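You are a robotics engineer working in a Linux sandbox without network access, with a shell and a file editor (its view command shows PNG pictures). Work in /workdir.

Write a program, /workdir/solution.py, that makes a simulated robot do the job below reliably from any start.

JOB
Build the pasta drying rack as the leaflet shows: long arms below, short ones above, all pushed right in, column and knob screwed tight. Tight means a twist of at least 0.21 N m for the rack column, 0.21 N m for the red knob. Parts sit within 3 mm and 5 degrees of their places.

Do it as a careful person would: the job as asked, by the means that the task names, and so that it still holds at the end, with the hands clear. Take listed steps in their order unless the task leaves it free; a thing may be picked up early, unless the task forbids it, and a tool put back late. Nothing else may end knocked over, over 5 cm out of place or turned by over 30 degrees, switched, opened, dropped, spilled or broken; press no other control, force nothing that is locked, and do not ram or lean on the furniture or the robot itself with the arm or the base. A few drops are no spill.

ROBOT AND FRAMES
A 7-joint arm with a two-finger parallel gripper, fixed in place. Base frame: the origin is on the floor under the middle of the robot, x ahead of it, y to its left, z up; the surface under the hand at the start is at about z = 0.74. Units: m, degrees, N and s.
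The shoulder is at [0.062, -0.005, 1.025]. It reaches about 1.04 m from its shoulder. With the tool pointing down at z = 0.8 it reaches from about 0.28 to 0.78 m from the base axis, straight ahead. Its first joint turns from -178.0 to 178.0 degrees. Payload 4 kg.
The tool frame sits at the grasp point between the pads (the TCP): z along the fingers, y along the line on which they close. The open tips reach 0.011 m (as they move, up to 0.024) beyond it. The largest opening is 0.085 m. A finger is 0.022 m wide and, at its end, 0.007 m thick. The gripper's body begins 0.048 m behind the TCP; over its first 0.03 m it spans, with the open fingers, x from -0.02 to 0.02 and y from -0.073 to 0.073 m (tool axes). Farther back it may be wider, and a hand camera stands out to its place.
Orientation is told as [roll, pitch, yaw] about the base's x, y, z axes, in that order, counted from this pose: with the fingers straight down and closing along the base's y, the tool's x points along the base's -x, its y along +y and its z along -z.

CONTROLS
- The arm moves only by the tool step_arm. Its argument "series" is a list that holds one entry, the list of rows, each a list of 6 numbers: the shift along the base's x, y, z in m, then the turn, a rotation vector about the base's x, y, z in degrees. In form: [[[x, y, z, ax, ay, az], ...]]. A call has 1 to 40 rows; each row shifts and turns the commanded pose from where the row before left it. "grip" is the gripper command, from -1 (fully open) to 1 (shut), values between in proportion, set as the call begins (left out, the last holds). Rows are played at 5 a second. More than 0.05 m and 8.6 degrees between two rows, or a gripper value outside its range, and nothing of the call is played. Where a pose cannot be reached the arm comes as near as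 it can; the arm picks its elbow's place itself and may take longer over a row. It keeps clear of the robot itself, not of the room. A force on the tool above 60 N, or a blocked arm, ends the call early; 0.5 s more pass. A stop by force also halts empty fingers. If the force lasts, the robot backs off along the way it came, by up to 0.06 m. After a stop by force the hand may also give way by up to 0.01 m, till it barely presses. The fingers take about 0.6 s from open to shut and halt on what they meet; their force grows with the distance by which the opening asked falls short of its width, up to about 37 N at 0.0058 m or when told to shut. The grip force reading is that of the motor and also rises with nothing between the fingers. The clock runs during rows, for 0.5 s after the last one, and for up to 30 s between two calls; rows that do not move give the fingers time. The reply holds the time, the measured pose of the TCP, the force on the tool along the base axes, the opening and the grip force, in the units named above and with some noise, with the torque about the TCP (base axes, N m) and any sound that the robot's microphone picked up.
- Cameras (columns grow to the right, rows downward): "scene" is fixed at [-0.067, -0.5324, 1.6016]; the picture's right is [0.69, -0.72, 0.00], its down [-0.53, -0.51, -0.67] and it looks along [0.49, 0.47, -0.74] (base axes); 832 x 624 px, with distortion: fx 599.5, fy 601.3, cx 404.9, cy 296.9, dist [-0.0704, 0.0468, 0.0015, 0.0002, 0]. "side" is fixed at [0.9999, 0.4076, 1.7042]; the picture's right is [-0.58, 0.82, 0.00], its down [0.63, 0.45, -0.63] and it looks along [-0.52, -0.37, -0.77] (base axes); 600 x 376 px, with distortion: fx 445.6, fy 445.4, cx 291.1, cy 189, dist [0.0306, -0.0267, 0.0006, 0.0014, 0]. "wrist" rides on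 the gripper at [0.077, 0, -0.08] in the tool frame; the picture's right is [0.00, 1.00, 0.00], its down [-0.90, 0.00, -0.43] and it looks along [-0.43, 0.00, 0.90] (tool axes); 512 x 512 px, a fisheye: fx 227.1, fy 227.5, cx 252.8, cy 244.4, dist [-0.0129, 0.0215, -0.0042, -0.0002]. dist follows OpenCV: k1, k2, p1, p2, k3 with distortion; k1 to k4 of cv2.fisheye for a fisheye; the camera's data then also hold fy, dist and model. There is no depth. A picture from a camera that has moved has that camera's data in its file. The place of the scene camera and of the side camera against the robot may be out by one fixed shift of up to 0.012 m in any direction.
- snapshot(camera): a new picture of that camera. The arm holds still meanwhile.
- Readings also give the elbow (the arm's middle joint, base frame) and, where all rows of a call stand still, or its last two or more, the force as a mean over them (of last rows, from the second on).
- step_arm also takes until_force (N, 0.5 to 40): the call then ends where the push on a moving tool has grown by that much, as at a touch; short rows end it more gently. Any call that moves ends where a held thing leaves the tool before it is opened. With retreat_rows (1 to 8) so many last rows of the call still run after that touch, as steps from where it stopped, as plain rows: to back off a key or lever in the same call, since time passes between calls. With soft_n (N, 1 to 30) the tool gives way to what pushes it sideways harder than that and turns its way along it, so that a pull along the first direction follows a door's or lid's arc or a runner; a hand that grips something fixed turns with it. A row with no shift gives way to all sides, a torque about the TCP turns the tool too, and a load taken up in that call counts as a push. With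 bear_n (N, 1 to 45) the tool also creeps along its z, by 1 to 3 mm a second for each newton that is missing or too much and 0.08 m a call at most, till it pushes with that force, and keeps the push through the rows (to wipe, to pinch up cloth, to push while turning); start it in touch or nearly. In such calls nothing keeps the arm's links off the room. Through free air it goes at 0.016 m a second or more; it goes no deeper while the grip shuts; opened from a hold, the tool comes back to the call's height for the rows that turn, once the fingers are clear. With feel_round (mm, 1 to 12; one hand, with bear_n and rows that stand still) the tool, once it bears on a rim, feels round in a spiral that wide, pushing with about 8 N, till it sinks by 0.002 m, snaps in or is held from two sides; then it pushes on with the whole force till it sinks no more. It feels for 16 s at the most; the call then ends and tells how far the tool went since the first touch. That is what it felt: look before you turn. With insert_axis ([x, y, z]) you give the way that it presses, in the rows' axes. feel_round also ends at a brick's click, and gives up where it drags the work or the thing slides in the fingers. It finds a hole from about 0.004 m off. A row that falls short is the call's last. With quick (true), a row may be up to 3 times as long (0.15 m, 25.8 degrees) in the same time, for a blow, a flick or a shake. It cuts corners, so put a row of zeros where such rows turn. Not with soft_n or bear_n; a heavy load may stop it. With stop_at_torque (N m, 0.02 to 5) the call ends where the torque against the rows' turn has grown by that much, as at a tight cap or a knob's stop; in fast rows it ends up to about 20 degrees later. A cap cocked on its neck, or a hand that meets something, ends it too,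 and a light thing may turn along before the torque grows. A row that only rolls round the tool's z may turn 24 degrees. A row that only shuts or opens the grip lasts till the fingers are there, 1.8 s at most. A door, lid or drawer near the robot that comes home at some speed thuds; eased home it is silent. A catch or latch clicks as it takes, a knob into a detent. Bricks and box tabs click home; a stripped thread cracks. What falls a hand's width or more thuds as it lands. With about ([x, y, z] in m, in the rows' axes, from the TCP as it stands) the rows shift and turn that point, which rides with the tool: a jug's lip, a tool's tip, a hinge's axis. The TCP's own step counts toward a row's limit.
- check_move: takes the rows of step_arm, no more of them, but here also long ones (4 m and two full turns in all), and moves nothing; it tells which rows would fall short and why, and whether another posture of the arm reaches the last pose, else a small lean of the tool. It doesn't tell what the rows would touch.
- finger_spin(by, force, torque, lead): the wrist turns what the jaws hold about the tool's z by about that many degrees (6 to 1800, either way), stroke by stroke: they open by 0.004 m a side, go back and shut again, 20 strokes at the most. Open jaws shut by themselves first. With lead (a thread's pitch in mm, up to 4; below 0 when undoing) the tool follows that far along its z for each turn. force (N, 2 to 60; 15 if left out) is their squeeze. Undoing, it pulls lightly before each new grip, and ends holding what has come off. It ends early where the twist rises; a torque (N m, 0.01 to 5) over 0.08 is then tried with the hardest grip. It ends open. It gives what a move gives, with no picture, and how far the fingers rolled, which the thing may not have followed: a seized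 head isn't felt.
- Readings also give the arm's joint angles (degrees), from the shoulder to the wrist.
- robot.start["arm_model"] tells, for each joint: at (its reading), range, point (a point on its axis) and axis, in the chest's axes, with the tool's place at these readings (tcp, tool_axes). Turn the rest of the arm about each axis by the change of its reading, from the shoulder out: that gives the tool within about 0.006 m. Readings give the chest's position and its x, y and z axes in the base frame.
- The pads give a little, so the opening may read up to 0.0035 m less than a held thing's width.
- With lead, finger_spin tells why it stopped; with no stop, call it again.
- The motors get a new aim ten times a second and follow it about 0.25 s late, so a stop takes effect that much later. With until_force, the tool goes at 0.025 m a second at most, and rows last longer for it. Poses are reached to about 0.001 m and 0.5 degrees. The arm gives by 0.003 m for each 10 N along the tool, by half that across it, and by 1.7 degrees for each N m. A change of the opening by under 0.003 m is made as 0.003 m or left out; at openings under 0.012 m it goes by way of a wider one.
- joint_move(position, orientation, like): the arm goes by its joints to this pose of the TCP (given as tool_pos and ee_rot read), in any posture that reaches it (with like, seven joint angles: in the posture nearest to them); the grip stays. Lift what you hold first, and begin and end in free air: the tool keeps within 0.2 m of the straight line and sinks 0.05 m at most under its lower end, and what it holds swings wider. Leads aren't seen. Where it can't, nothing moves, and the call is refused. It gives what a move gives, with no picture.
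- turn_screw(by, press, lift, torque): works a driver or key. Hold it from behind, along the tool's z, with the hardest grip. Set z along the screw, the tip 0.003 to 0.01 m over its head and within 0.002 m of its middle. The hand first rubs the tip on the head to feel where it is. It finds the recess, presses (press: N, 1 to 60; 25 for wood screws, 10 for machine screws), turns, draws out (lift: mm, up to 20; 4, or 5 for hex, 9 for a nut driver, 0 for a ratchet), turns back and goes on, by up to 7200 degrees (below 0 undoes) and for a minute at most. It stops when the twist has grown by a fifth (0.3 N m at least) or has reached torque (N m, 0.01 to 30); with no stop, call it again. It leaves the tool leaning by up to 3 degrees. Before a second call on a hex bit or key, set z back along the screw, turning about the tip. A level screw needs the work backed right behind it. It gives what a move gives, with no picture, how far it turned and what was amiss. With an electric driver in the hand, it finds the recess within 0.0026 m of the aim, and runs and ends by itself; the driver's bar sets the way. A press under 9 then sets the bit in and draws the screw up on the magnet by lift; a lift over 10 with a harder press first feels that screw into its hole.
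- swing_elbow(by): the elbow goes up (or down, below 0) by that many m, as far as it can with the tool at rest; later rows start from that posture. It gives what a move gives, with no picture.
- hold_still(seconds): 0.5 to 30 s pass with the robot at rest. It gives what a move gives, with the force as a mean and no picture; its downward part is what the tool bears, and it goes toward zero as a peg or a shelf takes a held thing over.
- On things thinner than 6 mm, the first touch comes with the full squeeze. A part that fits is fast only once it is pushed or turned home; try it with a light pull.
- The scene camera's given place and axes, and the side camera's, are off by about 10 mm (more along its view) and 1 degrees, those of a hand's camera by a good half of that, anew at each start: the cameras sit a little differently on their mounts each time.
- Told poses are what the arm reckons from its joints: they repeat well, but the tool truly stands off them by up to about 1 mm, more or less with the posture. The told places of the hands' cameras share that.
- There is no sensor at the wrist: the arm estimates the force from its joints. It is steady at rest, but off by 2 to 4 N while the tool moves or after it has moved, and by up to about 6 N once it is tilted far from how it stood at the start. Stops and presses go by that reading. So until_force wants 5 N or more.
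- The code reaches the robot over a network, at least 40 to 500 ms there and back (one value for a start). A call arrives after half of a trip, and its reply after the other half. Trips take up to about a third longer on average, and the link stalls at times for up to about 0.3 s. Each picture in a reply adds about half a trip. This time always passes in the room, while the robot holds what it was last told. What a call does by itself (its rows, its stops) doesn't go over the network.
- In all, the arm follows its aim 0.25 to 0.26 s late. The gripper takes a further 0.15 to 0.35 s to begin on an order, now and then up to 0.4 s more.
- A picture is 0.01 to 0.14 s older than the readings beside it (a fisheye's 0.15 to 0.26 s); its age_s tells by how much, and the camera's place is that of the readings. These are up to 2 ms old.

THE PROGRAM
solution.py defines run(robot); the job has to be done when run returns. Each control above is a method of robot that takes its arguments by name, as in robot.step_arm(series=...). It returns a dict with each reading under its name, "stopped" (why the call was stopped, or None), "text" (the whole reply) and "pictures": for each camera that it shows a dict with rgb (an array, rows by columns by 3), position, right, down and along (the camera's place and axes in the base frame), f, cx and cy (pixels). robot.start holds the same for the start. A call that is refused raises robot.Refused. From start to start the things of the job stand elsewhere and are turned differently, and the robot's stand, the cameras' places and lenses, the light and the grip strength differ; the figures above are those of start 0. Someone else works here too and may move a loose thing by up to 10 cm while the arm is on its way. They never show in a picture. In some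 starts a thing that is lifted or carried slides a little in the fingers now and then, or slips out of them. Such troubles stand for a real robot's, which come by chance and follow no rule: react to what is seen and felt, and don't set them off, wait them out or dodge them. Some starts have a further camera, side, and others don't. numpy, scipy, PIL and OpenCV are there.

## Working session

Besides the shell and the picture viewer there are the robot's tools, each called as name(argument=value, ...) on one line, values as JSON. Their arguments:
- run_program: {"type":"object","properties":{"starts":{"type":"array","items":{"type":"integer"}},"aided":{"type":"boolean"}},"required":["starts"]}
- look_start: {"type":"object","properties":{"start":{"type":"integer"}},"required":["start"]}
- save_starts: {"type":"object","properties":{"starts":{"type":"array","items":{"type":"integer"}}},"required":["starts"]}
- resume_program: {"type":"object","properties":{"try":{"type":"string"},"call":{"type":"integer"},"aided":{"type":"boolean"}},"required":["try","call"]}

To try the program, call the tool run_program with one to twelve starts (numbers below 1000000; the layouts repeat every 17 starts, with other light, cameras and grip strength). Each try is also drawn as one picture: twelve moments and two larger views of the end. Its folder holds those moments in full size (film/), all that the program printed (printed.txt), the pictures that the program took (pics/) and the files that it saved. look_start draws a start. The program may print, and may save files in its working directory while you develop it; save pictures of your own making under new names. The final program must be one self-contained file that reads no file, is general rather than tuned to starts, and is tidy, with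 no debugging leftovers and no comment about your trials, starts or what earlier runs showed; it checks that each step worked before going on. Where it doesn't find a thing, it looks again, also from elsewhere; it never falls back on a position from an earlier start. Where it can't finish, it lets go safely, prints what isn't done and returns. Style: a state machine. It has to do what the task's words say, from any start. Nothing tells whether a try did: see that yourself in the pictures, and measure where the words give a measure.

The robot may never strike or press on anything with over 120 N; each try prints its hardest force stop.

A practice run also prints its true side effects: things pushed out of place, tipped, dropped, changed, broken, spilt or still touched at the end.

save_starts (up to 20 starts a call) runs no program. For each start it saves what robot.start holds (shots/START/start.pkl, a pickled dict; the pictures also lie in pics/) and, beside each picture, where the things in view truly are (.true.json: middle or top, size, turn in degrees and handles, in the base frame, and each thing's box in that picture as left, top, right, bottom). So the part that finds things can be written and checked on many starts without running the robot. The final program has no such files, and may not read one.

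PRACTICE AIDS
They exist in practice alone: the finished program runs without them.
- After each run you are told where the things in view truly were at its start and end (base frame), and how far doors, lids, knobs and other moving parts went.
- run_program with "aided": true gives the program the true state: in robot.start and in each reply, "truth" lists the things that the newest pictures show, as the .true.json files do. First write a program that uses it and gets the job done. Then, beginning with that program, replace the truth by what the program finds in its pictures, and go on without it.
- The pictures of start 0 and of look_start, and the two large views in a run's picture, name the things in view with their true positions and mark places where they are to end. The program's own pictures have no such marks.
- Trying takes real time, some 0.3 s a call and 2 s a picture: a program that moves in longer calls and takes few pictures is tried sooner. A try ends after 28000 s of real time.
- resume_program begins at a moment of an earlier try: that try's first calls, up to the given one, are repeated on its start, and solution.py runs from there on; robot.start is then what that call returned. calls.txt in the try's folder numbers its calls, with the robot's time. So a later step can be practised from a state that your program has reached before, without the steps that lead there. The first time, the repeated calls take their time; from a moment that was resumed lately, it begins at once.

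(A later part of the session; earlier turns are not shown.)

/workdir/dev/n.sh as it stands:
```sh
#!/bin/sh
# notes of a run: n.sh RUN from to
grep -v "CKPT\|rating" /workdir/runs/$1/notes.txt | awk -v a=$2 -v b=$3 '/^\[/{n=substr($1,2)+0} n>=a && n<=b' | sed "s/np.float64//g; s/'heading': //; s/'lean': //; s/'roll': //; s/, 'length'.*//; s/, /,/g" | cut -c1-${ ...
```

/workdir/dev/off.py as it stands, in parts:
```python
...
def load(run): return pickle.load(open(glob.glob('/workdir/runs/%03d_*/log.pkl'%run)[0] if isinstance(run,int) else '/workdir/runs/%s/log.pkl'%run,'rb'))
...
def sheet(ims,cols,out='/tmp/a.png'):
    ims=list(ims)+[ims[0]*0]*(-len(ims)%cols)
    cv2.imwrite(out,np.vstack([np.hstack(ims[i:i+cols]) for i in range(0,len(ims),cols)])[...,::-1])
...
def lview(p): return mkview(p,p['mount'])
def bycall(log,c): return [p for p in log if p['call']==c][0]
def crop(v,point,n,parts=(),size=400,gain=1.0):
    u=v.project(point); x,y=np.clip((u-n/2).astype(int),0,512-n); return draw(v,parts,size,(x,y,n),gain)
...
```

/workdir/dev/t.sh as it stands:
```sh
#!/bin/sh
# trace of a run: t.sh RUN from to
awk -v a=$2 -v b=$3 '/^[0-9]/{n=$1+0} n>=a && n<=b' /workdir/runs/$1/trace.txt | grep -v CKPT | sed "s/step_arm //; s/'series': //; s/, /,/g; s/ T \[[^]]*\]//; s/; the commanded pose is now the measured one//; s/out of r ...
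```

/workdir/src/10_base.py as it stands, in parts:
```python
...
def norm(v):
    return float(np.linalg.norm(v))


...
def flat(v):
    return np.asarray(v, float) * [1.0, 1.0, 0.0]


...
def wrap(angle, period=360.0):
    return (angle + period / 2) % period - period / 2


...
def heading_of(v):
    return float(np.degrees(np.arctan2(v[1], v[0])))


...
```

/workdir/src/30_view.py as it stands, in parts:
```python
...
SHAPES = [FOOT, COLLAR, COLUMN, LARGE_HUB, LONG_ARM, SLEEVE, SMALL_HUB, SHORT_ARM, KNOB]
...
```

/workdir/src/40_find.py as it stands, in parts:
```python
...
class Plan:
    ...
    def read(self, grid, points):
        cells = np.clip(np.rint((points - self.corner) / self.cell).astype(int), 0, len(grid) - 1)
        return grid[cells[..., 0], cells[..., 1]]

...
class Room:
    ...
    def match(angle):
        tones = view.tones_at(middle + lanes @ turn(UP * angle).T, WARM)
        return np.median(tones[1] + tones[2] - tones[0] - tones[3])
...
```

```bash
cd /workdir; for x in "031_start8 234" "034_start46 177" "034_start46 364" "035_start44 32" "035_start44 367" "036_start51 374" "036_start52 64" "036_start52 80" "036_start54 53" "036_start54 81" "036_start57 33" "036_start62 267"; do set -- $x; echo "== $1"; sh dev/t.sh $1 $(($2-2)) $2 250 | grep -v '^#' | sed 's/F \[[^]]*\]//; s/q \[[^]]*\]//'; sh dev/n.sh $1 $2 $(($2+14)) 130 | head -5; done
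```

```text
== 031_start8
232 {(1,[0,0,0,0,0,0.0]),'grip': 1.0} -> t 726.5 [0.3377,0.5143,0.7701] [-10,-0.3,-9.6]  op 0.0112 38.2  
233 {(4,[0,0,40,-0,-0,0.0])} -> t 728.2 [0.3374,0.5147,0.8094] [-10,-0.3,-9.6]  op 0.0112 38.4  
234 {(25,[64.2,-274.1,52.2,25.6,30.1,-46.6])} -> t 733.7 [0.4203,0.2262,0.8623] [-0.2,41.9,-49.6]  op 0.0 27.8  stopped in row 23: the held thing left the tool
[234] TROUBLE the long arm slipped out of the fingers
[242]  study long arm [509.5,174.0,754.0] [ 0.143  0.96  -0.239] 0.59 1.04 err ([115.4,195.7,15.0],-17,9.7)
[242] take long arm [509.5,174.0,754.0] {0,10,10
[245]  seen [-0.1,0.3,0.0] 0.6 0.89
[248]  gripped 0.012 [0.7,0.6,1.8] [ 1.33 -0.63  2.96]
== 034_start46
175 {(5,[1.1,-5.5,-29.2,0,0,0.0]),'until_force': 12} -> t 532.8 [0.4067,0.3591,0.7756] [12.6,19.4,-163.7]  op 0.0235 0.1  
176 {(1,[0,0,0,0,0,0.0]),'grip': 1.0} -> t 534.0 [0.4067,0.3592,0.7758] [12.6,19.4,-163.7]  op 0.012 38.2  
177 {(4,[0,0,40,0,-0,-0.0])} -> t 535.1 [0.406,0.3595,0.816] [12.5,19.4,-163.7]  op 0.0 30.4  stopped in row 4: the held thing left the tool
[177] TROUBLE the long arm slipped out of the fingers
[184]  study long arm [426.4,359.7,758.4] [0.978 0.21  0.003] 0.82 1.29 err ([-0.3,0.4,-0.4],0,-2.7)
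[184] take long arm [426.4,359.7,758.4] {0,20,-12
[187]  seen [0.0,-0.1,0.0] 0.91 1.42
[190]  gripped 0.012 [0.7,0.1,0.3] [0.28 0.3  4.14]
== 034_start46
362 {(1,[0,0,0,0,0,0.0]),'grip': 1.0} -> t 896.1 [0.3847,-0.2963,0.7758] [0.1,19.9,6.2]  op 0.012 37.4  
363 {(4,[0,0,40,0,0,0.0])} -> t 897.5 [0.3839,-0.2958,0.8154] [0.1,19.9,6.2]  op 0.012 38.3  
364 {(40,[-38.4,209.1,148.3,71.9,-116,202.2])} -> t 900.8 [0.3428,-0.2184,0.8546] [15.4,-13.6,84.6]  op 0.0 30.4  stopped in row 14: the held thing left the tool
[364] TROUBLE the short arm slipped out of the fingers
== 035_start44
30 {(5,[-0.2,0.4,-29.8,0,0,0.0]),'until_force': 12} -> t 107.2 [0.3607,-0.4347,0.7668] [0,29.9,39.9]  op 0.0705 0.1  
31 {(1,[0,0,0,0,0,0.0]),'grip': 1.0} -> t 108.9 [0.3607,-0.4347,0.767] [0,29.9,39.9]  op 0.0524 43.9  
32 {(4,[0,0,40,0,0,-0.0])} -> t 110.3 [0.3606,-0.4347,0.8073] [-0.1,29.9,39.9]  op 0.0409 1.2  stopped in row 4: the held thing left the tool
[32] TROUBLE the collar slipped out of the fingers
[39]  study collar [356.0,-438.5,749.0] [0.005 0.001 1.   ] 0.97 0.35 err ([1.0,1.5,-0.0],0)
[39] take collar [356.0,-438.5,749.0] {220,30,0.0
[42]  seen [0.4,0.3,0.0] 0.97 0.1
[45]  gripped 0.0524 [-0.2,-0.4,-0.3] [ 1.46 -2.12  2.53]
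== 035_start44
365 {(1,[0,0,0,0,0,0.0]),'grip': 1.0} -> t 854.7 [0.4531,-0.2358,0.7735] [-12.9,19.7,175.5]  op 0.012 43.4  
366 {(4,[0,0,40,-0,0,0.0])} -> t 856.1 [0.4527,-0.2352,0.8139] [-12.9,19.7,175.5]  op 0.012 43.9  
367 {(17,[2,157.4,107.4,10.2,-24.2,86.8])} -> t 858.5 [0.4747,-0.1281,0.8734] [-10.6,32.8,-128.8]  op 0.0 35.7  stopped in row 10: the held thing left the tool
[367] TROUBLE the short arm slipped out of the fingers
[376]  study short arm [466.3,-107.3,745.4] [-0.771 -0.637  0.012] 0.77 1.01 err ([-0.7,0.2,0.6],0,-1.1)
[376] take short arm [466.3,-107.3,745.4] {180,0,0
[379]  seen [-0.3,-0.2,-0.0] 0.86 0.74
== 036_start51
372 {(1,[0,0,0,0,0,0.0]),'grip': 1.0} -> t 946.3 [0.4666,-0.2533,0.7732] [-23.4,18.4,145.2]  op 0.0119 33.1  
373 {(4,[0,0,40,0,0,0.0])} -> t 947.9 [0.4663,-0.2528,0.8135] [-23.4,18.4,145.2]  op 0.0119 32.7  
374 {(20,[59,96.2,107.4,-9.7,-32.6,110.8])} -> t 950.3 [0.5437,-0.1951,0.865] [-19.4,34.7,-162.6]  op 0.0 26.5  stopped in row 9: the held thing left the tool
[374] TROUBLE the short arm slipped out of the fingers
[381]  study short arm [525.9,-50.3,745.7] [0.983 0.183 0.005] 0.75 1.03 err ([0.0,-0.7,0.3],0,0.0)
[381] take short arm [525.9,-50.3,745.7] {0,0,10
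[384]  seen [-0.5,-0.5,0.0] 0.58 1.11
[386]  gripped 0.0224 [5.1,-1.5,9.7] [ 2.51 -1.64 10.18]
== 036_start52
62 {(1,[0,0,0,0,0,0.0]),'grip': 1.0} -> t 159.6 [0.7807,0.0293,0.7675] [0,44.7,105.0]  op 0.0279 41.7  
63 {(4,[0,0,40,0,-0,-0.0])} -> t 161.1 [0.7805,0.0298,0.8083] [0,44.8,105.0]  op 0.0279 42.2  
64 {(32,[-285.3,372.7,102.7,82.9,38.6,-10.7])} -> t 163.1 [0.7611,0.0219,0.9002] [6.6,45.7,110.2]  op 0.0 32.8  heard: thud | stopped in row 4: the held thing left the tool
[64] TROUBLE the column slipped out of the fingers
[72]  study column [761.1,12.7,752.7] [-0.236  0.972 -0.02 ] 0.89 1.25 err ([-1.0,1.1,2.3],91)
[72] take column [761.1,12.7,752.7] {180,45,0
[75]  seen [-0.7,0.0,0.0] 0.8 1.35
[78]  gripped 0.0284 [0.1,0.1,-0.1] [ 2.08 -0.84 -1.46]
== 036_start52
78 {(1,[0,0,0,0,0,0.0]),'grip': 1.0} -> t 193.1 [0.7553,0.0344,0.7665] [0,46.2,103.6]  op 0.0284 41.5  
79 {(4,[0,0,40,-0,-0,-0.0])} -> t 194.4 [0.7549,0.0339,0.8062] [-0.2,46.2,103.6]  op 0.0284 41.7  
80 {(32,[-258.9,365.1,106,84.9,34.5,-6.0])} -> t 196.4 [0.7552,0.0345,0.8918] [0.6,46.6,104.3]  op 0.0 33.8  stopped in row 4: the held thing left the tool
[80] TROUBLE the column slipped out of the fingers
[87]  study column [748.5,13.7,754.1] [-0.205  0.979 -0.013] 0.9 1.18 err ([-0.8,-0.2,0.5],91)
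[87] take column [748.5,13.7,754.1] {180,45,0
[91]  seen [-0.5,-0.4,0.0] 0.89 1.41
[94]  gripped 0.0284 [0.2,0.1,0.0] [ 1.64 -2.33 -0.52]
== 036_start54
51 {(1,[0,0,0,0,0,0.0]),'grip': 1.0} -> t 155.3 [0.6373,-0.4631,0.771] [-0.1,20.1,134.7]  op 0.01 36.5  
52 {(4,[0,0,40,-0,-0,0.0])} -> t 157.0 [0.6372,-0.4623,0.8113] [0.1,19.9,134.3]  op 0.01 35.7  
53 {(21,[-87.7,-19.4,9.6,-2.1,7.7,-89.0])} -> t 160.2 [0.5769,-0.454,0.8643] [2.9,14.2,74.5]  op 0.0 27.6  heard: thud | stopped in row 13: the held thing left the tool
[53] TROUBLE the column slipped out of the fingers
[61]  study column [607.8,-387.5,754.3] [-0.126 -0.992 -0.009] 0.84 1.65 err ([-0.8,-1.4,0.1],91)
[61] take column [607.8,-387.5,754.3] {0,0,15
[64]  seen [-0.2,-0.0,0.0] 0.91 1.3
[67]  gripped 0.0096 [-0.2,0.2,-0.3] [1.12 0.2  0.05]
== 036_start54
79 {(6,[-0.1,-0.5,-30.4,0,0,0.0]),'until_force': 12} -> t 213.5 [0.5678,-0.3876,0.7662] [0,45,-119.5]  op 0.0439 0.1  
80 {(1,[0,0,0,0,0,0.0]),'grip': 1.0} -> t 215.4 [0.5678,-0.3876,0.7664] [0,45,-119.5]  op 0.0283 35.4  
81 {(4,[0,0,40,0,0,0.0])} -> t 217.0 [0.5674,-0.3878,0.8062] [0,45,-119.5]  op 0.0 25.7  stopped in row 4: the held thing left the tool
[81] TROUBLE the column slipped out of the fingers
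[88]  study column [634.5,-406.9,755.5] [-0.584 -0.812 -0.005] 0.75 1.37 err ([-0.8,-1.5,-1.2],91)
[88] take column [634.5,-406.9,755.5] {180,32,-12
[92]  seen [-0.7,-0.7,-0.0] 0.83 1.26
[95]  gripped 0.0283 [0.6,-0.1,-0.3] [ 2.   -1.38 -0.49]
== 036_start57
31 {(1,[0,0,0,0,0,0.0]),'grip': 1.0} -> t 100.0 [0.701,0.3051,0.7675] [0.3,29.9,170.4]  op 0.0524 38.6  
32 {(4,[0,0,40,-0,-0,-0.0])} -> t 101.4 [0.7011,0.3052,0.8075] [0.2,29.9,170.4]  op 0.0524 38.4  
33 {(25,[-428.6,150.1,57.9,-0.6,0.4,-20.0])} -> t 103.0 [0.6215,0.3734,0.8243] [-0.7,28.3,165.5]  op 0.016 2.2  stopped in row 5: the held thing left the tool
[33] TROUBLE the collar slipped out of the fingers
[41]  study collar [659.3,351.3,750.0] [-0.008 -0.001  1.   ] 0.96 0.38 err ([-1.3,-0.3,-1.0],0)
[41] take collar [659.3,351.3,750.0] {330,30,0.0
[44]  seen [-0.7,-0.3,0.0] 0.94 0.33
[47]  gripped 0.054 [0.2,-0.0,0.5] [ 0.15  2.44 -0.51]
== 036_start62
265 {(1,[0,0,0,0,0,0.0]),'grip': 1.0} -> t 726.2 [0.2802,0.4836,0.7667] [0,2.9,10.7]  op 0.012 38.5  
266 {(4,[0,0,40,-0,-0,-0.0])} -> t 727.6 [0.2805,0.484,0.8068] [0,2.9,10.7]  op 0.012 38.4  
267 {(40,[-22.9,24.9,53.9,19.6,-97.7,-207.4])} -> t 729.5 [0.277,0.4841,0.861] [-3.7,0.8,-7.3]  op 0.0 28.0  stopped in row 6: the held thing left the tool
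[267] TROUBLE the long arm slipped out of the fingers
[275]  study long arm [291.3,478.4,745.9] [-0.99  -0.142 -0.002] 0.92 1.1 err ([0.3,0.4,0.1],0,-0.7)
[275] take long arm [291.3,478.4,745.9] {180,0,0
[278]  seen [-0.1,-0.1,-0.0] 0.96 0.96
[281]  gripped 0.012 [-0.4,0.1,0.1] [ 0.61 -0.04  0.85]
```

```bash
cd /workdir; sh dev/n.sh 036_start52 455 600 150 | grep -v "in hand\|  foot\| far \| hub \| in \|swung"; echo; sh dev/n.sh 036_start51 370 560 150 | grep -v "in hand\|  foot\| far \| hub \| in \|swung"
```

```text
[463]  arm out by 0.9 droop -4.7 turn 0.3 0.94 err ([1.5,-0.1,-5.3],-4,-11.3)
[471]  study short arm [570.8,163.8,758.4] [-0.26  -0.966  0.003] 0.91 1.17 err ([0.9,-0.6,-0.4],0,-2.5)
[471] take short arm [570.8,163.8,758.4] {180,20,0
[474]  seen [-0.4,0.2,0.0] 0.89 1.05
[477]  gripped 0.0249 [1.1,0.4,3.4] [ 1.69 -0.47  7.02]
[486]  study short arm [685.8,162.2,756.4] [ 0.47  -0.862 -0.19 ] 0.85 0.87 err ([-0.2,-0.8,-0.4],-10,-1.5)
[486] take short arm [685.8,162.2,756.4] {180,0,0
[489]  seen [0.2,-0.0,-0.0] 0.92 0.87
[492]  gripped 0.0121 [0.2,-0.3,0.5] [0.27 0.67 1.61]
[508]  arm out by 0.6 droop -2.8 turn 0.5 0.84 err ([0.2,0.3,-2.3],-1,-5.3)
[516]  study short arm [546.2,161.3,758.4] [0.245 0.969 0.005] 0.91 1.05 err ([-0.3,0.1,-0.4],0,-2.7)
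[516] take short arm [546.2,161.3,758.4] {180,8,-22
[520]  seen [-0.8,-0.3,0.0] 0.92 1.08
[522]  gripped 0.0224 [2.6,-0.5,6.9] [ 2.38 -3.04 11.48]
[524] TROUBLE the fingers did not close on the short arm
[532]  study short arm [544.5,161.5,758.5] [-0.249 -0.969 -0.003] 0.91 1.04 err ([0.6,-0.4,-0.5],0,-2.4)
[532] take short arm [544.5,161.5,758.5] {0,8,12
[536]  seen [-0.5,-0.0,0.0] 0.83 1.12
[539]  gripped 0.018 [0.8,0.6,2.8] [ 0.77 -0.41  4.98]
[541] TROUBLE the fingers did not close on the short arm
[549]  study short arm [549.8,160.4,758.5] [0.251 0.968 0.002] 0.91 1.01 err ([-0.6,0.6,-0.5],0,-2.6)
[549] take short arm [549.8,160.4,758.5] {0,20,0
[553]  seen [-0.1,-0.7,0.0] 0.86 1.02
[555]  gripped 0.0249 [0.1,0.9,5.1] [-2.05 -0.79 13.17]
[557] TROUBLE the fingers did not close on the short arm
[564]  study short arm [544.9,150.7,758.3] [0.272 0.938 0.213] 0.9 1.32 err ([-1.0,0.6,-0.3],-13,-27.6)
[564] take short arm [544.9,150.7,758.3] {0,0,0
[567]  seen [0.2,-0.2,0.0] 0.93 1.14
[570]  gripped 0.0121 [0.5,-0.5,0.3] [ 0.49 -0.23  0.6 ]
[586]  arm out by -0.8 droop -2.7 turn 0.5 0.86 err ([-0.5,0.0,-3.3],-2,-7.3)
[588]  arms turned -0.5 true -0.5
[588]  arms turned 1.0 true -1.1
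[588] take red knob [661.5,331.4,754.8] {110,30,0.0
[591]  seen [0.6,-2.5,0.0] 0.94 2.31
[594]  gripped 0.0319 [-0.2,0.3,0.4] [0.42 1.06 1.32]

[372]  gripped 0.0119 [-0.1,-0.4,0.1] [-0.01 -2.51  0.34]
[374] TROUBLE the short arm slipped out of the fingers
[381]  study short arm [525.9,-50.3,745.7] [0.983 0.183 0.005] 0.75 1.03 err ([0.0,-0.7,0.3],0,0.0)
[381] take short arm [525.9,-50.3,745.7] {0,0,10
[384]  seen [-0.5,-0.5,0.0] 0.58 1.11
[386]  gripped 0.0224 [5.1,-1.5,9.7] [ 2.51 -1.64 10.18]
[388] TROUBLE the fingers did not close on the short arm
[388] take short arm [463.0,-286.8,758.0] {180,20,22
[391]  seen [-0.5,0.4,-0.0] 0.8 1.06
[395]  gripped 0.0119 [0.3,0.4,0.2] [ 1.45 -1.38  1.01]
[410]  arm out by -0.2 droop -3.6 turn 1.2 0.64 err ([0.4,0.4,-4.0],-4,-10.0)
[410] take short arm [445.7,-320.7,758.0] {180,8,0
[413]  seen [-0.1,1.4,-0.0] 0.81 1.13
[416]  gripped 0.0119 [-0.1,0.2,-0.4] [-0.59  0.99 -0.97]
[418] INJECT drop of short arm at [0.4454,-0.3099,0.8171] [-1.0,6.4,157.8]
[420] TROUBLE the short arm slipped out of the fingers
[427]  study short arm [449.2,-321.3,758.0] [-0.886  0.464 -0.001] 0.84 1.15 err ([-0.6,-0.6,-0.0],0,-2.0)
[427] take short arm [449.2,-321.3,758.0] {180,20,22
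[430]  seen [-0.0,0.4,-0.0] 0.84 1.0
[432]  gripped 0.0228 [-0.1,-2.8,3.9] [-1.07 -2.33  7.46]
[434] TROUBLE the fingers did not close on the short arm
[441]  study short arm [450.4,-317.7,757.8] [-0.893  0.451  0.006] 0.85 1.26 err ([-0.6,-0.0,0.2],0,-2.2)
[441] take short arm [450.4,-317.7,757.8] {180,8,-12
[444]  seen [-0.1,-0.2,-0.0] 0.83 1.15
[447]  gripped 0.0119 [-0.4,0.2,0.4] [ 0.39  1.54 -0.1 ]
[462]  arm out by 0.0 droop -0.4 turn -0.1 0.74 err ([0.6,-1.0,-1.0],-1,-4.0)
[470]  study short arm [526.0,-50.8,747.2] [0.983 0.183 0.007] 0.72 0.87 err ([-0.0,-0.2,-1.2],0,-1.6)
[470] take short arm [526.0,-50.8,747.2] {180,0,-10
[474]  seen [0.1,-0.3,-0.0] 0.77 0.98
[476]  gripped 0.0221 [3.1,-3.8,20.4] [1.3 1.3 1.8]
[479] TROUBLE the fingers did not close on the short arm
[489]  study short arm [526.0,-50.4,746.2] [ 0.982  0.186 -0.007] 0.74 0.97 err ([-0.1,-0.6,-0.2],0,0.2)
[489] take short arm [526.0,-50.4,746.2] {0,0,10
[492]  seen [-1.1,-0.4,-0.0] 0.68 0.93
[495]  gripped 0.0 [-0.1,0.2,0.2] [ 2.11  0.   -0.09]
[497] TROUBLE the fingers did not close on the short arm
[504]  study short arm [525.8,-50.2,745.6] [0.983 0.181 0.01 ] 0.75 0.95 err ([0.0,-0.8,0.4],0,-0.2)
[504] take short arm [525.8,-50.2,745.6] {180,0,-10
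[508]  seen [0.6,-0.3,-0.0] 0.75 0.99
[510]  gripped 0.0221 [2.8,-3.8,19.2] [-1.1 -1.   2.8]
[512] TROUBLE the fingers did not close on the short arm
[522]  study short arm [525.7,-50.1,745.2] [0.983 0.182 0.01 ] 0.76 1.12 err ([0.1,-0.9,0.8],0,0.2)
[522] take short arm [525.7,-50.1,745.2] {0,0,10
[525]  seen [-0.8,-0.5,0.0] 0.76 0.93
[528]  gripped 0.0 [0.3,0.0,0.3] [0.11 1.13 0.59]
[530] TROUBLE the fingers did not close on the short arm
```

```bash
cd /workdir; cat > /tmp/v1.py <<'E'
exec(open('/workdir/dev/off.py').read())
ims=[]
log=load('036_start52')
for c in (471,474,516,520,549,553):
    p=bycall(log,c); v=lview(p); pt=np.array([0.55,0.161,0.758]); ims.append(crop(v,pt,300,[],400,1.2))
log=load('036_start51')
for c,pt in ((381,[.526,-.05,.746]),(384,[.526,-.05,.746]),(470,[.526,-.05,.746]),(474,[.526,-.05,.746]),(427,[.449,-.32,.758]),(430,[.449,-.32,.758])):
    p=bycall(log,c); v=lview(p); ims.append(crop(v,np.array(pt),340,[],400,1.2))
sheet(ims,4)
print([ (SHAPES[t[0]].name,t[1]) for t in bycall(log,381)['rack'][:1]])
E
python3 /tmp/v1.py
```

```text
[('marble foot', array([0.525, 0.047, 0.74 ]))]
```

View /tmp/a.png

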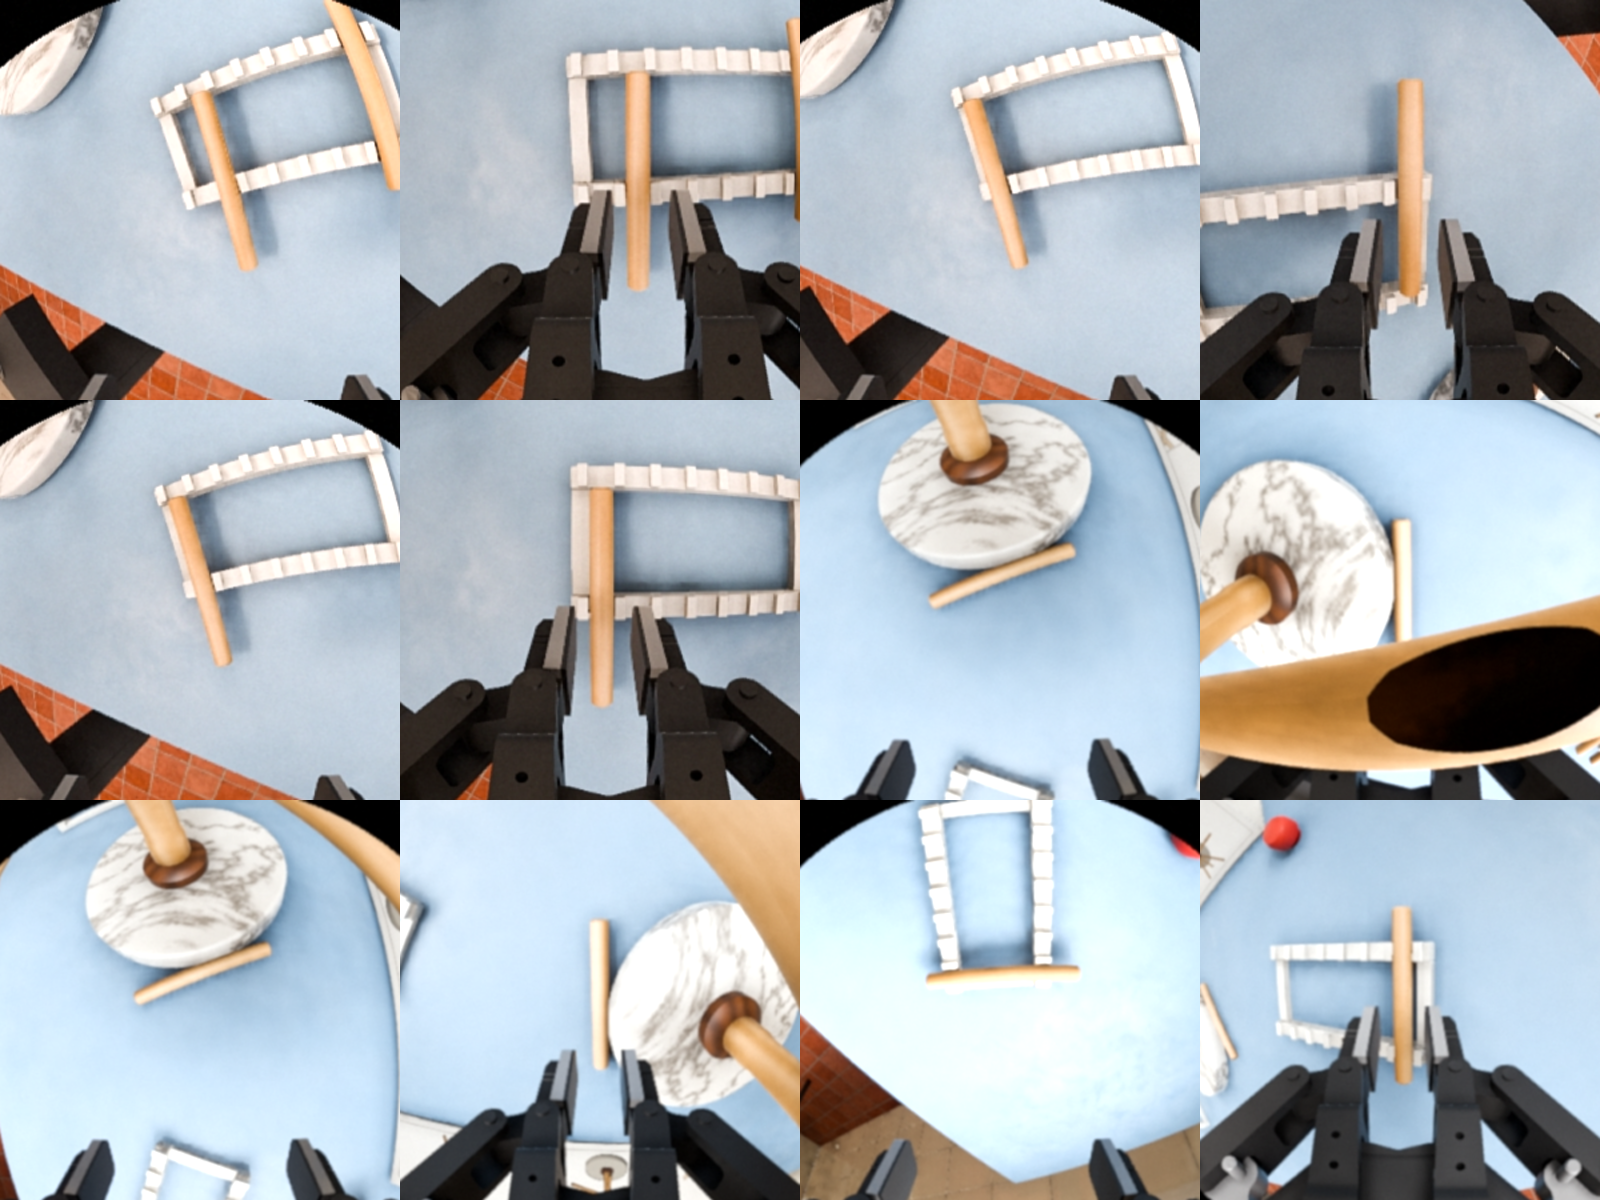

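```bash
cd /workdir; cat > /tmp/g.py <<'E'
import re,glob
rows=[]
for f in sorted(glob.glob('runs/03[4-6]_*/notes.txt')):
    rating=None; stray=False; cur=None
    for l in open(f):
        if 'rating' in l: rating=float(l.split()[-1])
        if ' study ' in l: stray=True
        m=re.match(r"\[(\d+)\] take (.*?) \[(.*?)\] \{'heading': (\S+), 'lean': (\S+), 'roll': (\S+), 'length': (.*?), ",l)
        if m: cur=(f.split('/')[1],int(m[1]),m[2],float(m[3].split(',')[2]),m[4],m[5],m[6],m[7].replace('np.float64','')[:6],rating,stray); stray=False
        m=re.match(r"\[\d+\]  gripped (\S+) \[(.*?)\]",l)
        if m and cur: rows.append(cur+(float(m[1]),float(m[2].split(',')[2]))); cur=None
print(len(rows))
for r in rows:
    if r[-1]>1.8 or r[8]<-5 : print(*r)
import collections
print(collections.Counter((r[5],r[6]) for r in rows if 'arm' in r[2] and not r[9]))
E
python3 /tmp/g.py
```

```text
492
034_start35 42 column 755.5 180 0 30 0.122 -1030.0 False 0.0101 0.5
034_start36 40 column 754.1 180 0 30 0.122 -1030.0 False 0.0101 0.1
034_start38 47 column 756.7 0 0 15 0.122 -37.8 False 0.01 0.8
034_start43 101 large hub 752.3 160 40 0.0 None -9.2 False 0.058 0.7
034_start46 40 column 756.5 0 0 15 0.122 -1030.0 False 0.0101 0.3
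035_start41 108 large hub 752.5 100 40 0.0 None -7.2 False 0.0581 -0.3
035_start44 424 short arm 758.0 180 20 12 0.063 13.0 False 0.012 2.3
035_start45 46 column 755.5 0 0 -30 0.122 -1030.0 False 0.0101 -0.0
035_start47 298 short arm 757.9 0 20 12 (0.052 5.6 False 0.012 2.7
035_start48 41 column 755.1 180 0 30 0.122 -1030.0 False 0.01 -0.0
035_start49 42 column 756.0 0 0 15 0.122 -7.4 False 0.0101 -0.1
035_start50 44 column 755.9 0 0 15 0.122 -1012.0 False 0.0099 -0.4
035_start60 96 large hub 751.8 160 40 0.0 None -9.2 False 0.058 0.0
035_start60 311 long arm 757.8 0 20 -22 (0.065 10.7 False 0.012 3.8
035_start63 43 column 755.1 0 0 30 0.122 -1030.0 False 0.0101 0.1
036_start51 381 short arm 745.7 0 0 10 (0.052 -183.1 True 0.0224 9.7
036_start51 427 short arm 758.0 180 20 22 0.063 11.2 True 0.0228 3.9
036_start51 470 short arm 747.2 180 0 -10 0.063 -204.3 True 0.0221 20.4
036_start51 489 short arm 746.2 0 0 10 (0.052 -203.2 True 0.0 0.2
036_start51 504 short arm 745.6 180 0 -10 0.063 -240.7 True 0.0221 19.2
036_start51 522 short arm 745.2 0 0 10 (0.052 -248.2 True 0.0 0.3
036_start52 44 column 756.3 180 0 30 0.122 -1030.0 False 0.0099 0.5
036_start52 441 short arm 758.1 0 0 10 (0.03) -8.0 True 0.0121 1.0
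036_start52 471 short arm 758.4 180 20 0 0.063 20.7 True 0.0249 3.4
036_start52 516 short arm 758.4 180 8 -22 0.063 -7.6 True 0.0224 6.9
036_start52 532 short arm 758.5 0 8 12 (0.052 -9.1 True 0.018 2.8
036_start52 549 short arm 758.5 0 20 0 (0.052 -9.5 True 0.0249 5.1
036_start52 564 short arm 758.3 0 0 0 (0.03) -9.5 True 0.0121 0.3
036_start53 46 column 754.6 180 0 30 0.122 -1030.0 False 0.0101 0.2
036_start54 44 column 754.5 0 20 0 0.122 -1017.2 False 0.01 0.2
036_start54 61 column 754.3 0 0 15 0.122 -22.9 True 0.0096 -0.3
036_start55 41 column 755.4 0 0 15 0.122 -33.2 False 0.01 -0.2
036_start55 261 long arm 746.3 0 0 0 (0.035 3.0 True 0.022 9.9
036_start55 441 short arm 742.6 180 20 10 0.085 -134.1 True 0.0215 6.0
036_start55 449 short arm 758.4 0 20 12 (0.052 14.1 False 0.012 2.7
036_start55 497 short arm 743.7 180 10 -10 0.063 -137.1 True 0.0225 10.4
036_start55 522 short arm 743.6 180 10 0 0.085 -174.0 False 0.0 -0.2
036_start56 446 short arm 757.6 0 20 12 (0.052 14.1 False 0.012 2.5
036_start57 113 large hub 752.2 160 40 0.0 None -12.9 False 0.0577 0.4
036_start57 531 short arm 745.7 0 0 0 (0.03) -5.5 True 0.012 0.0
036_start58 101 large hub 751.0 100 40 0.0 None -7.3 False 0.0581 0.3
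036_start58 446 short arm 756.8 0 20 12 (0.052 11.8 True 0.0216 4.1
036_start58 471 short arm 758.1 0 20 -12 (0.052 -1.3 True 0.012 2.3
036_start59 320 small hub 764.8 0 0 0 (0.012 -16.0 True 0.0479 -0.1
036_start62 104 column 754.6 180 0 30 0.122 -1030.0 False 0.01 -0.1
036_start65 40 column 755.0 180 0 30 0.122 -1030.0 False 0.01 -0.5
Counter({('20', '0'): 120, ('20', '12'): 44, ('20', '-12'): 35, ('8', '0'): 25, ('20', '22'): 12, ('20', '-22'): 7, ('0', '0'): 5, ('8', '22'): 3, ('8', '12'): 1, ('10', '0'): 1})
```

```bash
cd /workdir; cat dev/marg.py | head -40; cat > /tmp/fin.py <<'E'
exec(open('/workdir/dev/off.py').read())
for d in sorted(glob.glob('/workdir/runs/%s_*'%sys.argv[1])):
    name=d.split('/')[-1]
    if 'built' not in open(d+'/printed.txt').read(): continue
    log=load(name); T=log[-1]['truth']
    out=[]
    for hub,arm,n,L in (('large hub','long rack arm',6,165),('small hub','short rack arm',4,115)):
        h=[t for t in T if t['name']==hub]
        if not h: out.append('no '+hub); continue
        h=h[0]; c=np.array(h['centre']); s=''
        for t in T:
            if t['name']==arm:
                v=np.array(t['centre'])-c
                s+=' %.1f/%+.1f/%+.1f/%+.1f'%(norm(flat(v))*1000-(94.5 if n==6 else 66), v[2]*1000, wrap(t['yaw']-h['yaw']-90,360/n), wrap(heading_of(v)-h['yaw'],360/n))
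        out.append('tilt %s'%h['tilt']+s)
    print(name, *out, sep='\n   ')
E
python3 /tmp/fin.py 035; python3 /tmp/fin.py 036
```

```text
"""lowest supports and other margins in the notes of runs"""
import sys,re,glob,numpy as np
for pat in sys.argv[1:]:
  for d in sorted(glob.glob('/workdir/runs/'+pat+'*')):
    t=open(d+'/notes.txt').read()
    def lo(rx,f=min):
        x=[float(v) for v in re.findall(rx,t) if re.fullmatch(r'-?[\d.]+',v)]; return f(x) if x else None
    tw=[float(v) for v in re.findall(r' twist \[.*?\] \S+ (\S+)',t)]
    print(d.split('/')[-1],'seen',lo(r' seen \[.*?\] (\S+)'),'warm',lo(r'arm .*\n.* seen \[.*?\] \S+ (\S+)'),'foot',lo(r' foot \[.*?\] (\S+)'),'hand',lo(r'in hand \[.*?\] \[.*?\] \S+ \S+ (\S+)'),'hub',lo(r' hub \[.*?\] \[.*?\] (\S+) az'),'far',lo(r' far \S+ (\S+)'),'seat',lo(r'seated \[.*?\] \[.*?\] (\S+)'),'out',lo(r'arm out by (\S+)',max),lo(r'arm out by .*? turn \S+ (\S+)'),'miss',len(re.findall(r' in -',t)),'felt',t.count('felt'),'short',t.count('fell short'),'route',t.count('  route'),'tw',tw,'mount',lo(r'mount.*\[(?:.*, )?(\S+)\]\n'))
035_start41
   tilt 0 -0.1/-3.0/-1.0/-0.8 0.4/-3.0/-1.0/-0.3 0.9/-3.0/+0.0/+0.4 0.8/-3.0/+1.0/+0.9 0.1/-3.0/+1.0/+0.5 0.0/-3.0/+2.0/+1.1
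   tilt 0 0.6/-1.0/-1.0/-0.8 -0.3/-1.0/-1.0/-1.2 -0.3/-1.0/-1.0/-1.2 -0.3/-2.0/-2.0/-1.2
035_start44
   tilt 0 0.8/-2.0/-1.0/-1.2 0.2/-2.0/+1.0/+0.8 0.5/-2.0/+0.0/+0.2 0.3/-2.0/+0.0/-0.4 -0.7/-3.0/+1.0/+0.5 -0.5/-1.0/+1.0/+0.2
   tilt 0 0.1/-2.0/+0.0/+0.4 0.0/-1.0/+1.0/+1.3 0.1/-1.0/+0.0/+0.4 0.1/-1.0/-1.0/-0.5
035_start45
   tilt 0 -0.1/-2.0/-2.0/-1.1 0.1/-2.0/-1.0/-0.6 0.8/-1.0/+0.0/+0.2 0.8/-2.0/-1.0/-0.8 0.4/-3.0/+2.0/+0.7 -0.3/-1.0/+0.0/-0.3
   tilt 0 0.6/-2.0/+1.0/+0.8 0.6/-1.0/+1.0/+0.8 0.6/-1.0/+0.0/+0.8 -0.3/-2.0/-2.0/-1.8
035_start47
   tilt 0 0.5/-2.0/+0.0/-0.2 -0.1/-2.0/-1.0/-0.5 -0.7/-2.0/+0.0/-0.5 0.5/-3.0/-1.0/-0.2 0.8/-3.0/+0.0/-0.2 1.0/-3.0/-1.0/-1.1
   tilt 0 0.4/-2.0/-3.0/-1.8 -0.2/-2.0/+0.0/+0.9 -0.1/-2.0/-2.0/-1.1 0.2/-2.0/-1.0/+0.1
035_start49
   tilt 0 -0.4/-2.0/+0.0/-0.2 -0.4/-2.0/-1.0/-0.7 0.1/-2.0/-1.0/-0.9 1.0/-3.0/+0.0/-0.1 0.8/-3.0/+0.0/-0.3 0.1/-3.0/+2.0/+1.1
   tilt 0 0.8/-2.0/+1.0/+1.5 0.5/-1.0/+1.0/+0.7 -0.5/-2.0/+2.0/+0.9 -0.0/-2.0/-2.0/-1.0
035_start50
   tilt 0 -0.3/-2.0/+0.0/-0.0 0.0/-2.0/-2.0/-1.6 0.1/-2.0/-2.0/-1.8 1.2/-3.0/-1.0/-0.8 0.2/-3.0/-1.0/-1.0 0.1/-2.0/+1.0/+0.1
   tilt 0 0.7/-2.0/+0.0/+1.0 0.5/-2.0/+0.0/+0.2 0.5/-1.0/+0.0/+0.2 -0.5/-2.0/+0.0/+0.3
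035_start60
   tilt 0 0.2/-3.0/-1.0/-1.0 0.5/-3.0/+0.0/-0.7 0.4/-3.0/-1.0/-1.6 -0.3/-3.0/+2.0/+0.8 -0.0/-2.0/+1.0/+0.6 -0.2/-2.0/+1.0/+1.1
   tilt 0 0.1/-2.0/-1.0/-0.5 -0.2/-2.0/+1.0/+1.3 1.3/-2.0/-1.0/-1.1 0.1/-2.0/+0.0/-0.5
035_start63
   tilt 0 0.3/-2.0/+0.0/-0.3 0.1/-2.0/-2.0/-1.6 0.6/-1.0/+0.0/-0.8 0.3/-1.0/+0.0/-0.3 0.1/-3.0/+0.0/-1.6 0.4/-3.0/+1.0/+0.6
   tilt 0 -0.1/-1.0/+0.0/+0.3 0.3/-1.0/+0.0/+1.1 1.2/-1.0/+0.0/+0.8 -0.1/-2.0/+2.0/+0.3
036_start52
   tilt 0 -0.2/-2.0/-1.0/-0.9 -0.7/-3.0/-7.0/-1.9 0.3/-2.0/-1.0/-1.1 0.8/-1.0/-1.0/-0.2 0.9/-3.0/-1.0/-1.2 0.8/-3.0/-2.0/-1.9
   tilt 0 2.3/-3.0/-5.0/-2.0 0.1/-2.0/+0.0/+0.4 0.2/-2.0/+0.0/-1.3 0.1/-2.0/-4.0/+0.4
036_start54
   tilt 180 -0.1/-2.0/-2.0/-1.5 1.5/-3.0/-4.0/-1.3 1.3/-3.0/+0.0/-1.7 0.1/-3.0/+0.0/-0.3 -0.3/-2.0/+1.0/+0.2 0.3/-3.0/-1.0/-1.9
   tilt 0 0.7/-2.0/-4.0/-2.6 -0.2/-2.0/-1.0/-1.1 0.2/-2.0/-2.0/-1.9 1.1/-2.0/+0.0/+0.4
036_start56
   tilt 0 0.1/-2.0/-1.0/-0.7 0.0/-2.0/-1.0/-1.0 1.1/-3.0/+1.0/-1.3 0.0/-3.0/+0.0/-0.1 0.3/-3.0/+1.0/+0.9 0.4/-3.0/+2.0/+1.3
   tilt 0 -0.1/-2.0/+1.0/+1.3 0.5/-2.0/+0.0/+0.2 1.8/-1.0/+1.0/+0.6 -0.4/-1.0/+1.0/+0.5
036_start57
   tilt 180 -0.1/-1.0/-1.0/-0.6 -0.1/-2.0/-2.0/-1.4 0.0/-3.0/-2.0/-1.1 -0.2/-3.0/+2.0/+0.8 1.7/-3.0/-2.0/+0.2 0.1/-2.0/-2.0/-1.7
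   tilt 0 1.1/-2.0/+2.0/+2.4 0.3/-2.0/+0.0/-0.2 0.1/-2.0/+1.0/+1.5 0.4/-2.0/-2.0/-1.1
036_start58
   tilt 0 0.3/-2.0/-1.0/+0.0 -0.1/-2.0/+0.0/+0.6 0.3/-2.0/+1.0/+1.0 0.1/-2.0/-1.0/-0.6 -0.1/-3.0/+1.0/+0.6 -0.4/-3.0/-1.0/-0.3
   tilt 0 0.1/-1.0/-1.0/-0.6 1.2/-2.0/+2.0/+2.3 2.4/-2.0/-3.0/+1.7 0.1/-2.0/+1.0/-0.6
036_start59
   tilt 0 0.3/-1.0/+0.0/+0.4 0.2/-2.0/-1.0/-1.0 0.1/-2.0/-2.0/-1.8 -0.3/-3.0/+0.0/-0.0 0.2/-3.0/-2.0/-1.0 0.7/-3.0/-2.0/-1.0
   tilt 0 0.7/-2.0/-2.0/-1.0 -0.5/-2.0/+4.0/-1.7 1.2/-2.0/+0.0/+0.7 0.7/-2.0/-2.0/-1.0
036_start61
   tilt 180 -0.4/-2.0/-2.0/-1.3 0.1/-3.0/-1.0/-0.9 0.3/-3.0/+1.0/-1.0 0.3/-2.0/+0.0/+0.0 0.1/-3.0/-1.0/-0.9 0.3/-1.0/-1.0/-1.0
   tilt 0 0.5/-2.0/-7.0/-1.3 0.8/-1.0/-1.0/-0.5 0.2/-2.0/-3.0/-2.1 0.4/-2.0/+1.0/+1.4
```

```bash
cd /workdir; cat runs/03[56]_*/notes.txt | grep "arm out by" | awk '{print $5}' | sort -n | awk '{a[NR]=$1} END{for(i=0;i<=20;i++) printf "%s ", a[int(1+i*(NR-1)/20)]; print NR}'; grep -B4 "arm out by \(1\.[3-9]\|[2-9]\)" runs/03[56]_*/notes.txt | grep -v CKPT | grep " in \|out by" | cut -c6-130
```

```text
-1.4 -0.8 -0.5 -0.4 -0.3 -0.2 -0.2 -0.1 -0.1 -0.0 0.0 0.1 0.2 0.2 0.3 0.4 0.5 0.7 0.9 1.6 6.9 183
035_start45/notes.txt-[391]  in 9.6 -0.8 True
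035_start45/notes.txt-[393]  in 10.1 1.6 True
035_start45/notes.txt:[397]  arm out by 5.4 droop -2.9 turn 0.1 0.79 err ([5.7, 0.6, -3.5], -4, -7.5)
035_start45/notes.txt:[399]  arm out by 5.4 droop -4.2 turn -1.0 0.82 err ([5.7, 0.6, -3.5], -4, -7.5)
035_start60/notes.txt-[413]  in 8.5 -1.1 True
035_start60/notes.txt-[415]  in 9.9 -2.2 True
035_start60/notes.txt:[419]  arm out by 5.6 droop -3.7 turn 0.7 0.81 err ([6.4, 0.8, -3.8], -4, -8.8)
035_start60/notes.txt:[421]  arm out by 6.0 droop -4.7 turn -0.9 0.86 err ([6.4, 0.8, -3.8], -4, -8.8)
036_start55/notes.txt-[147]  in 15.0 3.5 True
036_start55/notes.txt-[149]  in 14.8 0.6 True
036_start55/notes.txt:[153]  arm out by 1.7 droop -6.9 turn 0.0 0.95 err ([2.3, -0.8, -4.4], -3, -10.4)
036_start55/notes.txt-[466]  in 9.2 -0.2 True
036_start55/notes.txt-[468]  in 11.0 0.2 True
036_start55/notes.txt:[472]  arm out by 4.5 droop -2.2 turn 0.6 0.91 err ([5.6, 1.1, -2.4], -2, -5.4)
036_start55/notes.txt:[475]  arm out by 4.4 droop -3.4 turn -0.0 0.95 err ([5.6, 1.1, -2.4], -2, -5.4)
036_start56/notes.txt-[440]  in 14.9 -4.0 True
036_start56/notes.txt-[442]  in 15.1 0.8 True
036_start56/notes.txt:[446]  arm out by 1.4 droop 0.2 turn 0.0 0.86 err ([0.7, 0.7, -0.6], -1, -2.6)
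036_start57/notes.txt-[265]  in 7.4 -1.1 True
036_start57/notes.txt-[267]  in 8.6 -0.9 True
036_start57/notes.txt:[271]  arm out by 6.9 droop -4.8 turn 0.6 0.96 err ([7.1, 0.2, -2.2], -2, -6.2)
036_start57/notes.txt:[273]  arm out by 6.4 droop -3.1 turn 0.3 0.96 err ([7.1, 0.2, -2.2], -2, -6.2)
036_start57/notes.txt-[343]  in 15.5 -2.2 True
036_start57/notes.txt-[345]  in 15.4 -0.5 True
036_start57/notes.txt:[349]  arm out by 1.8 droop -0.5 turn 0.9 0.92 err ([2.6, -0.2, -2.2], -2, -5.2)
036_start58/notes.txt-[432]  in 13.1 0.2 True
036_start58/notes.txt-[434]  in 14.4 0.6 True
036_start58/notes.txt:[438]  arm out by 1.6 droop -2.1 turn -0.2 0.79 err ([1.1, 2.0, -1.0], -2, -5.0)
```

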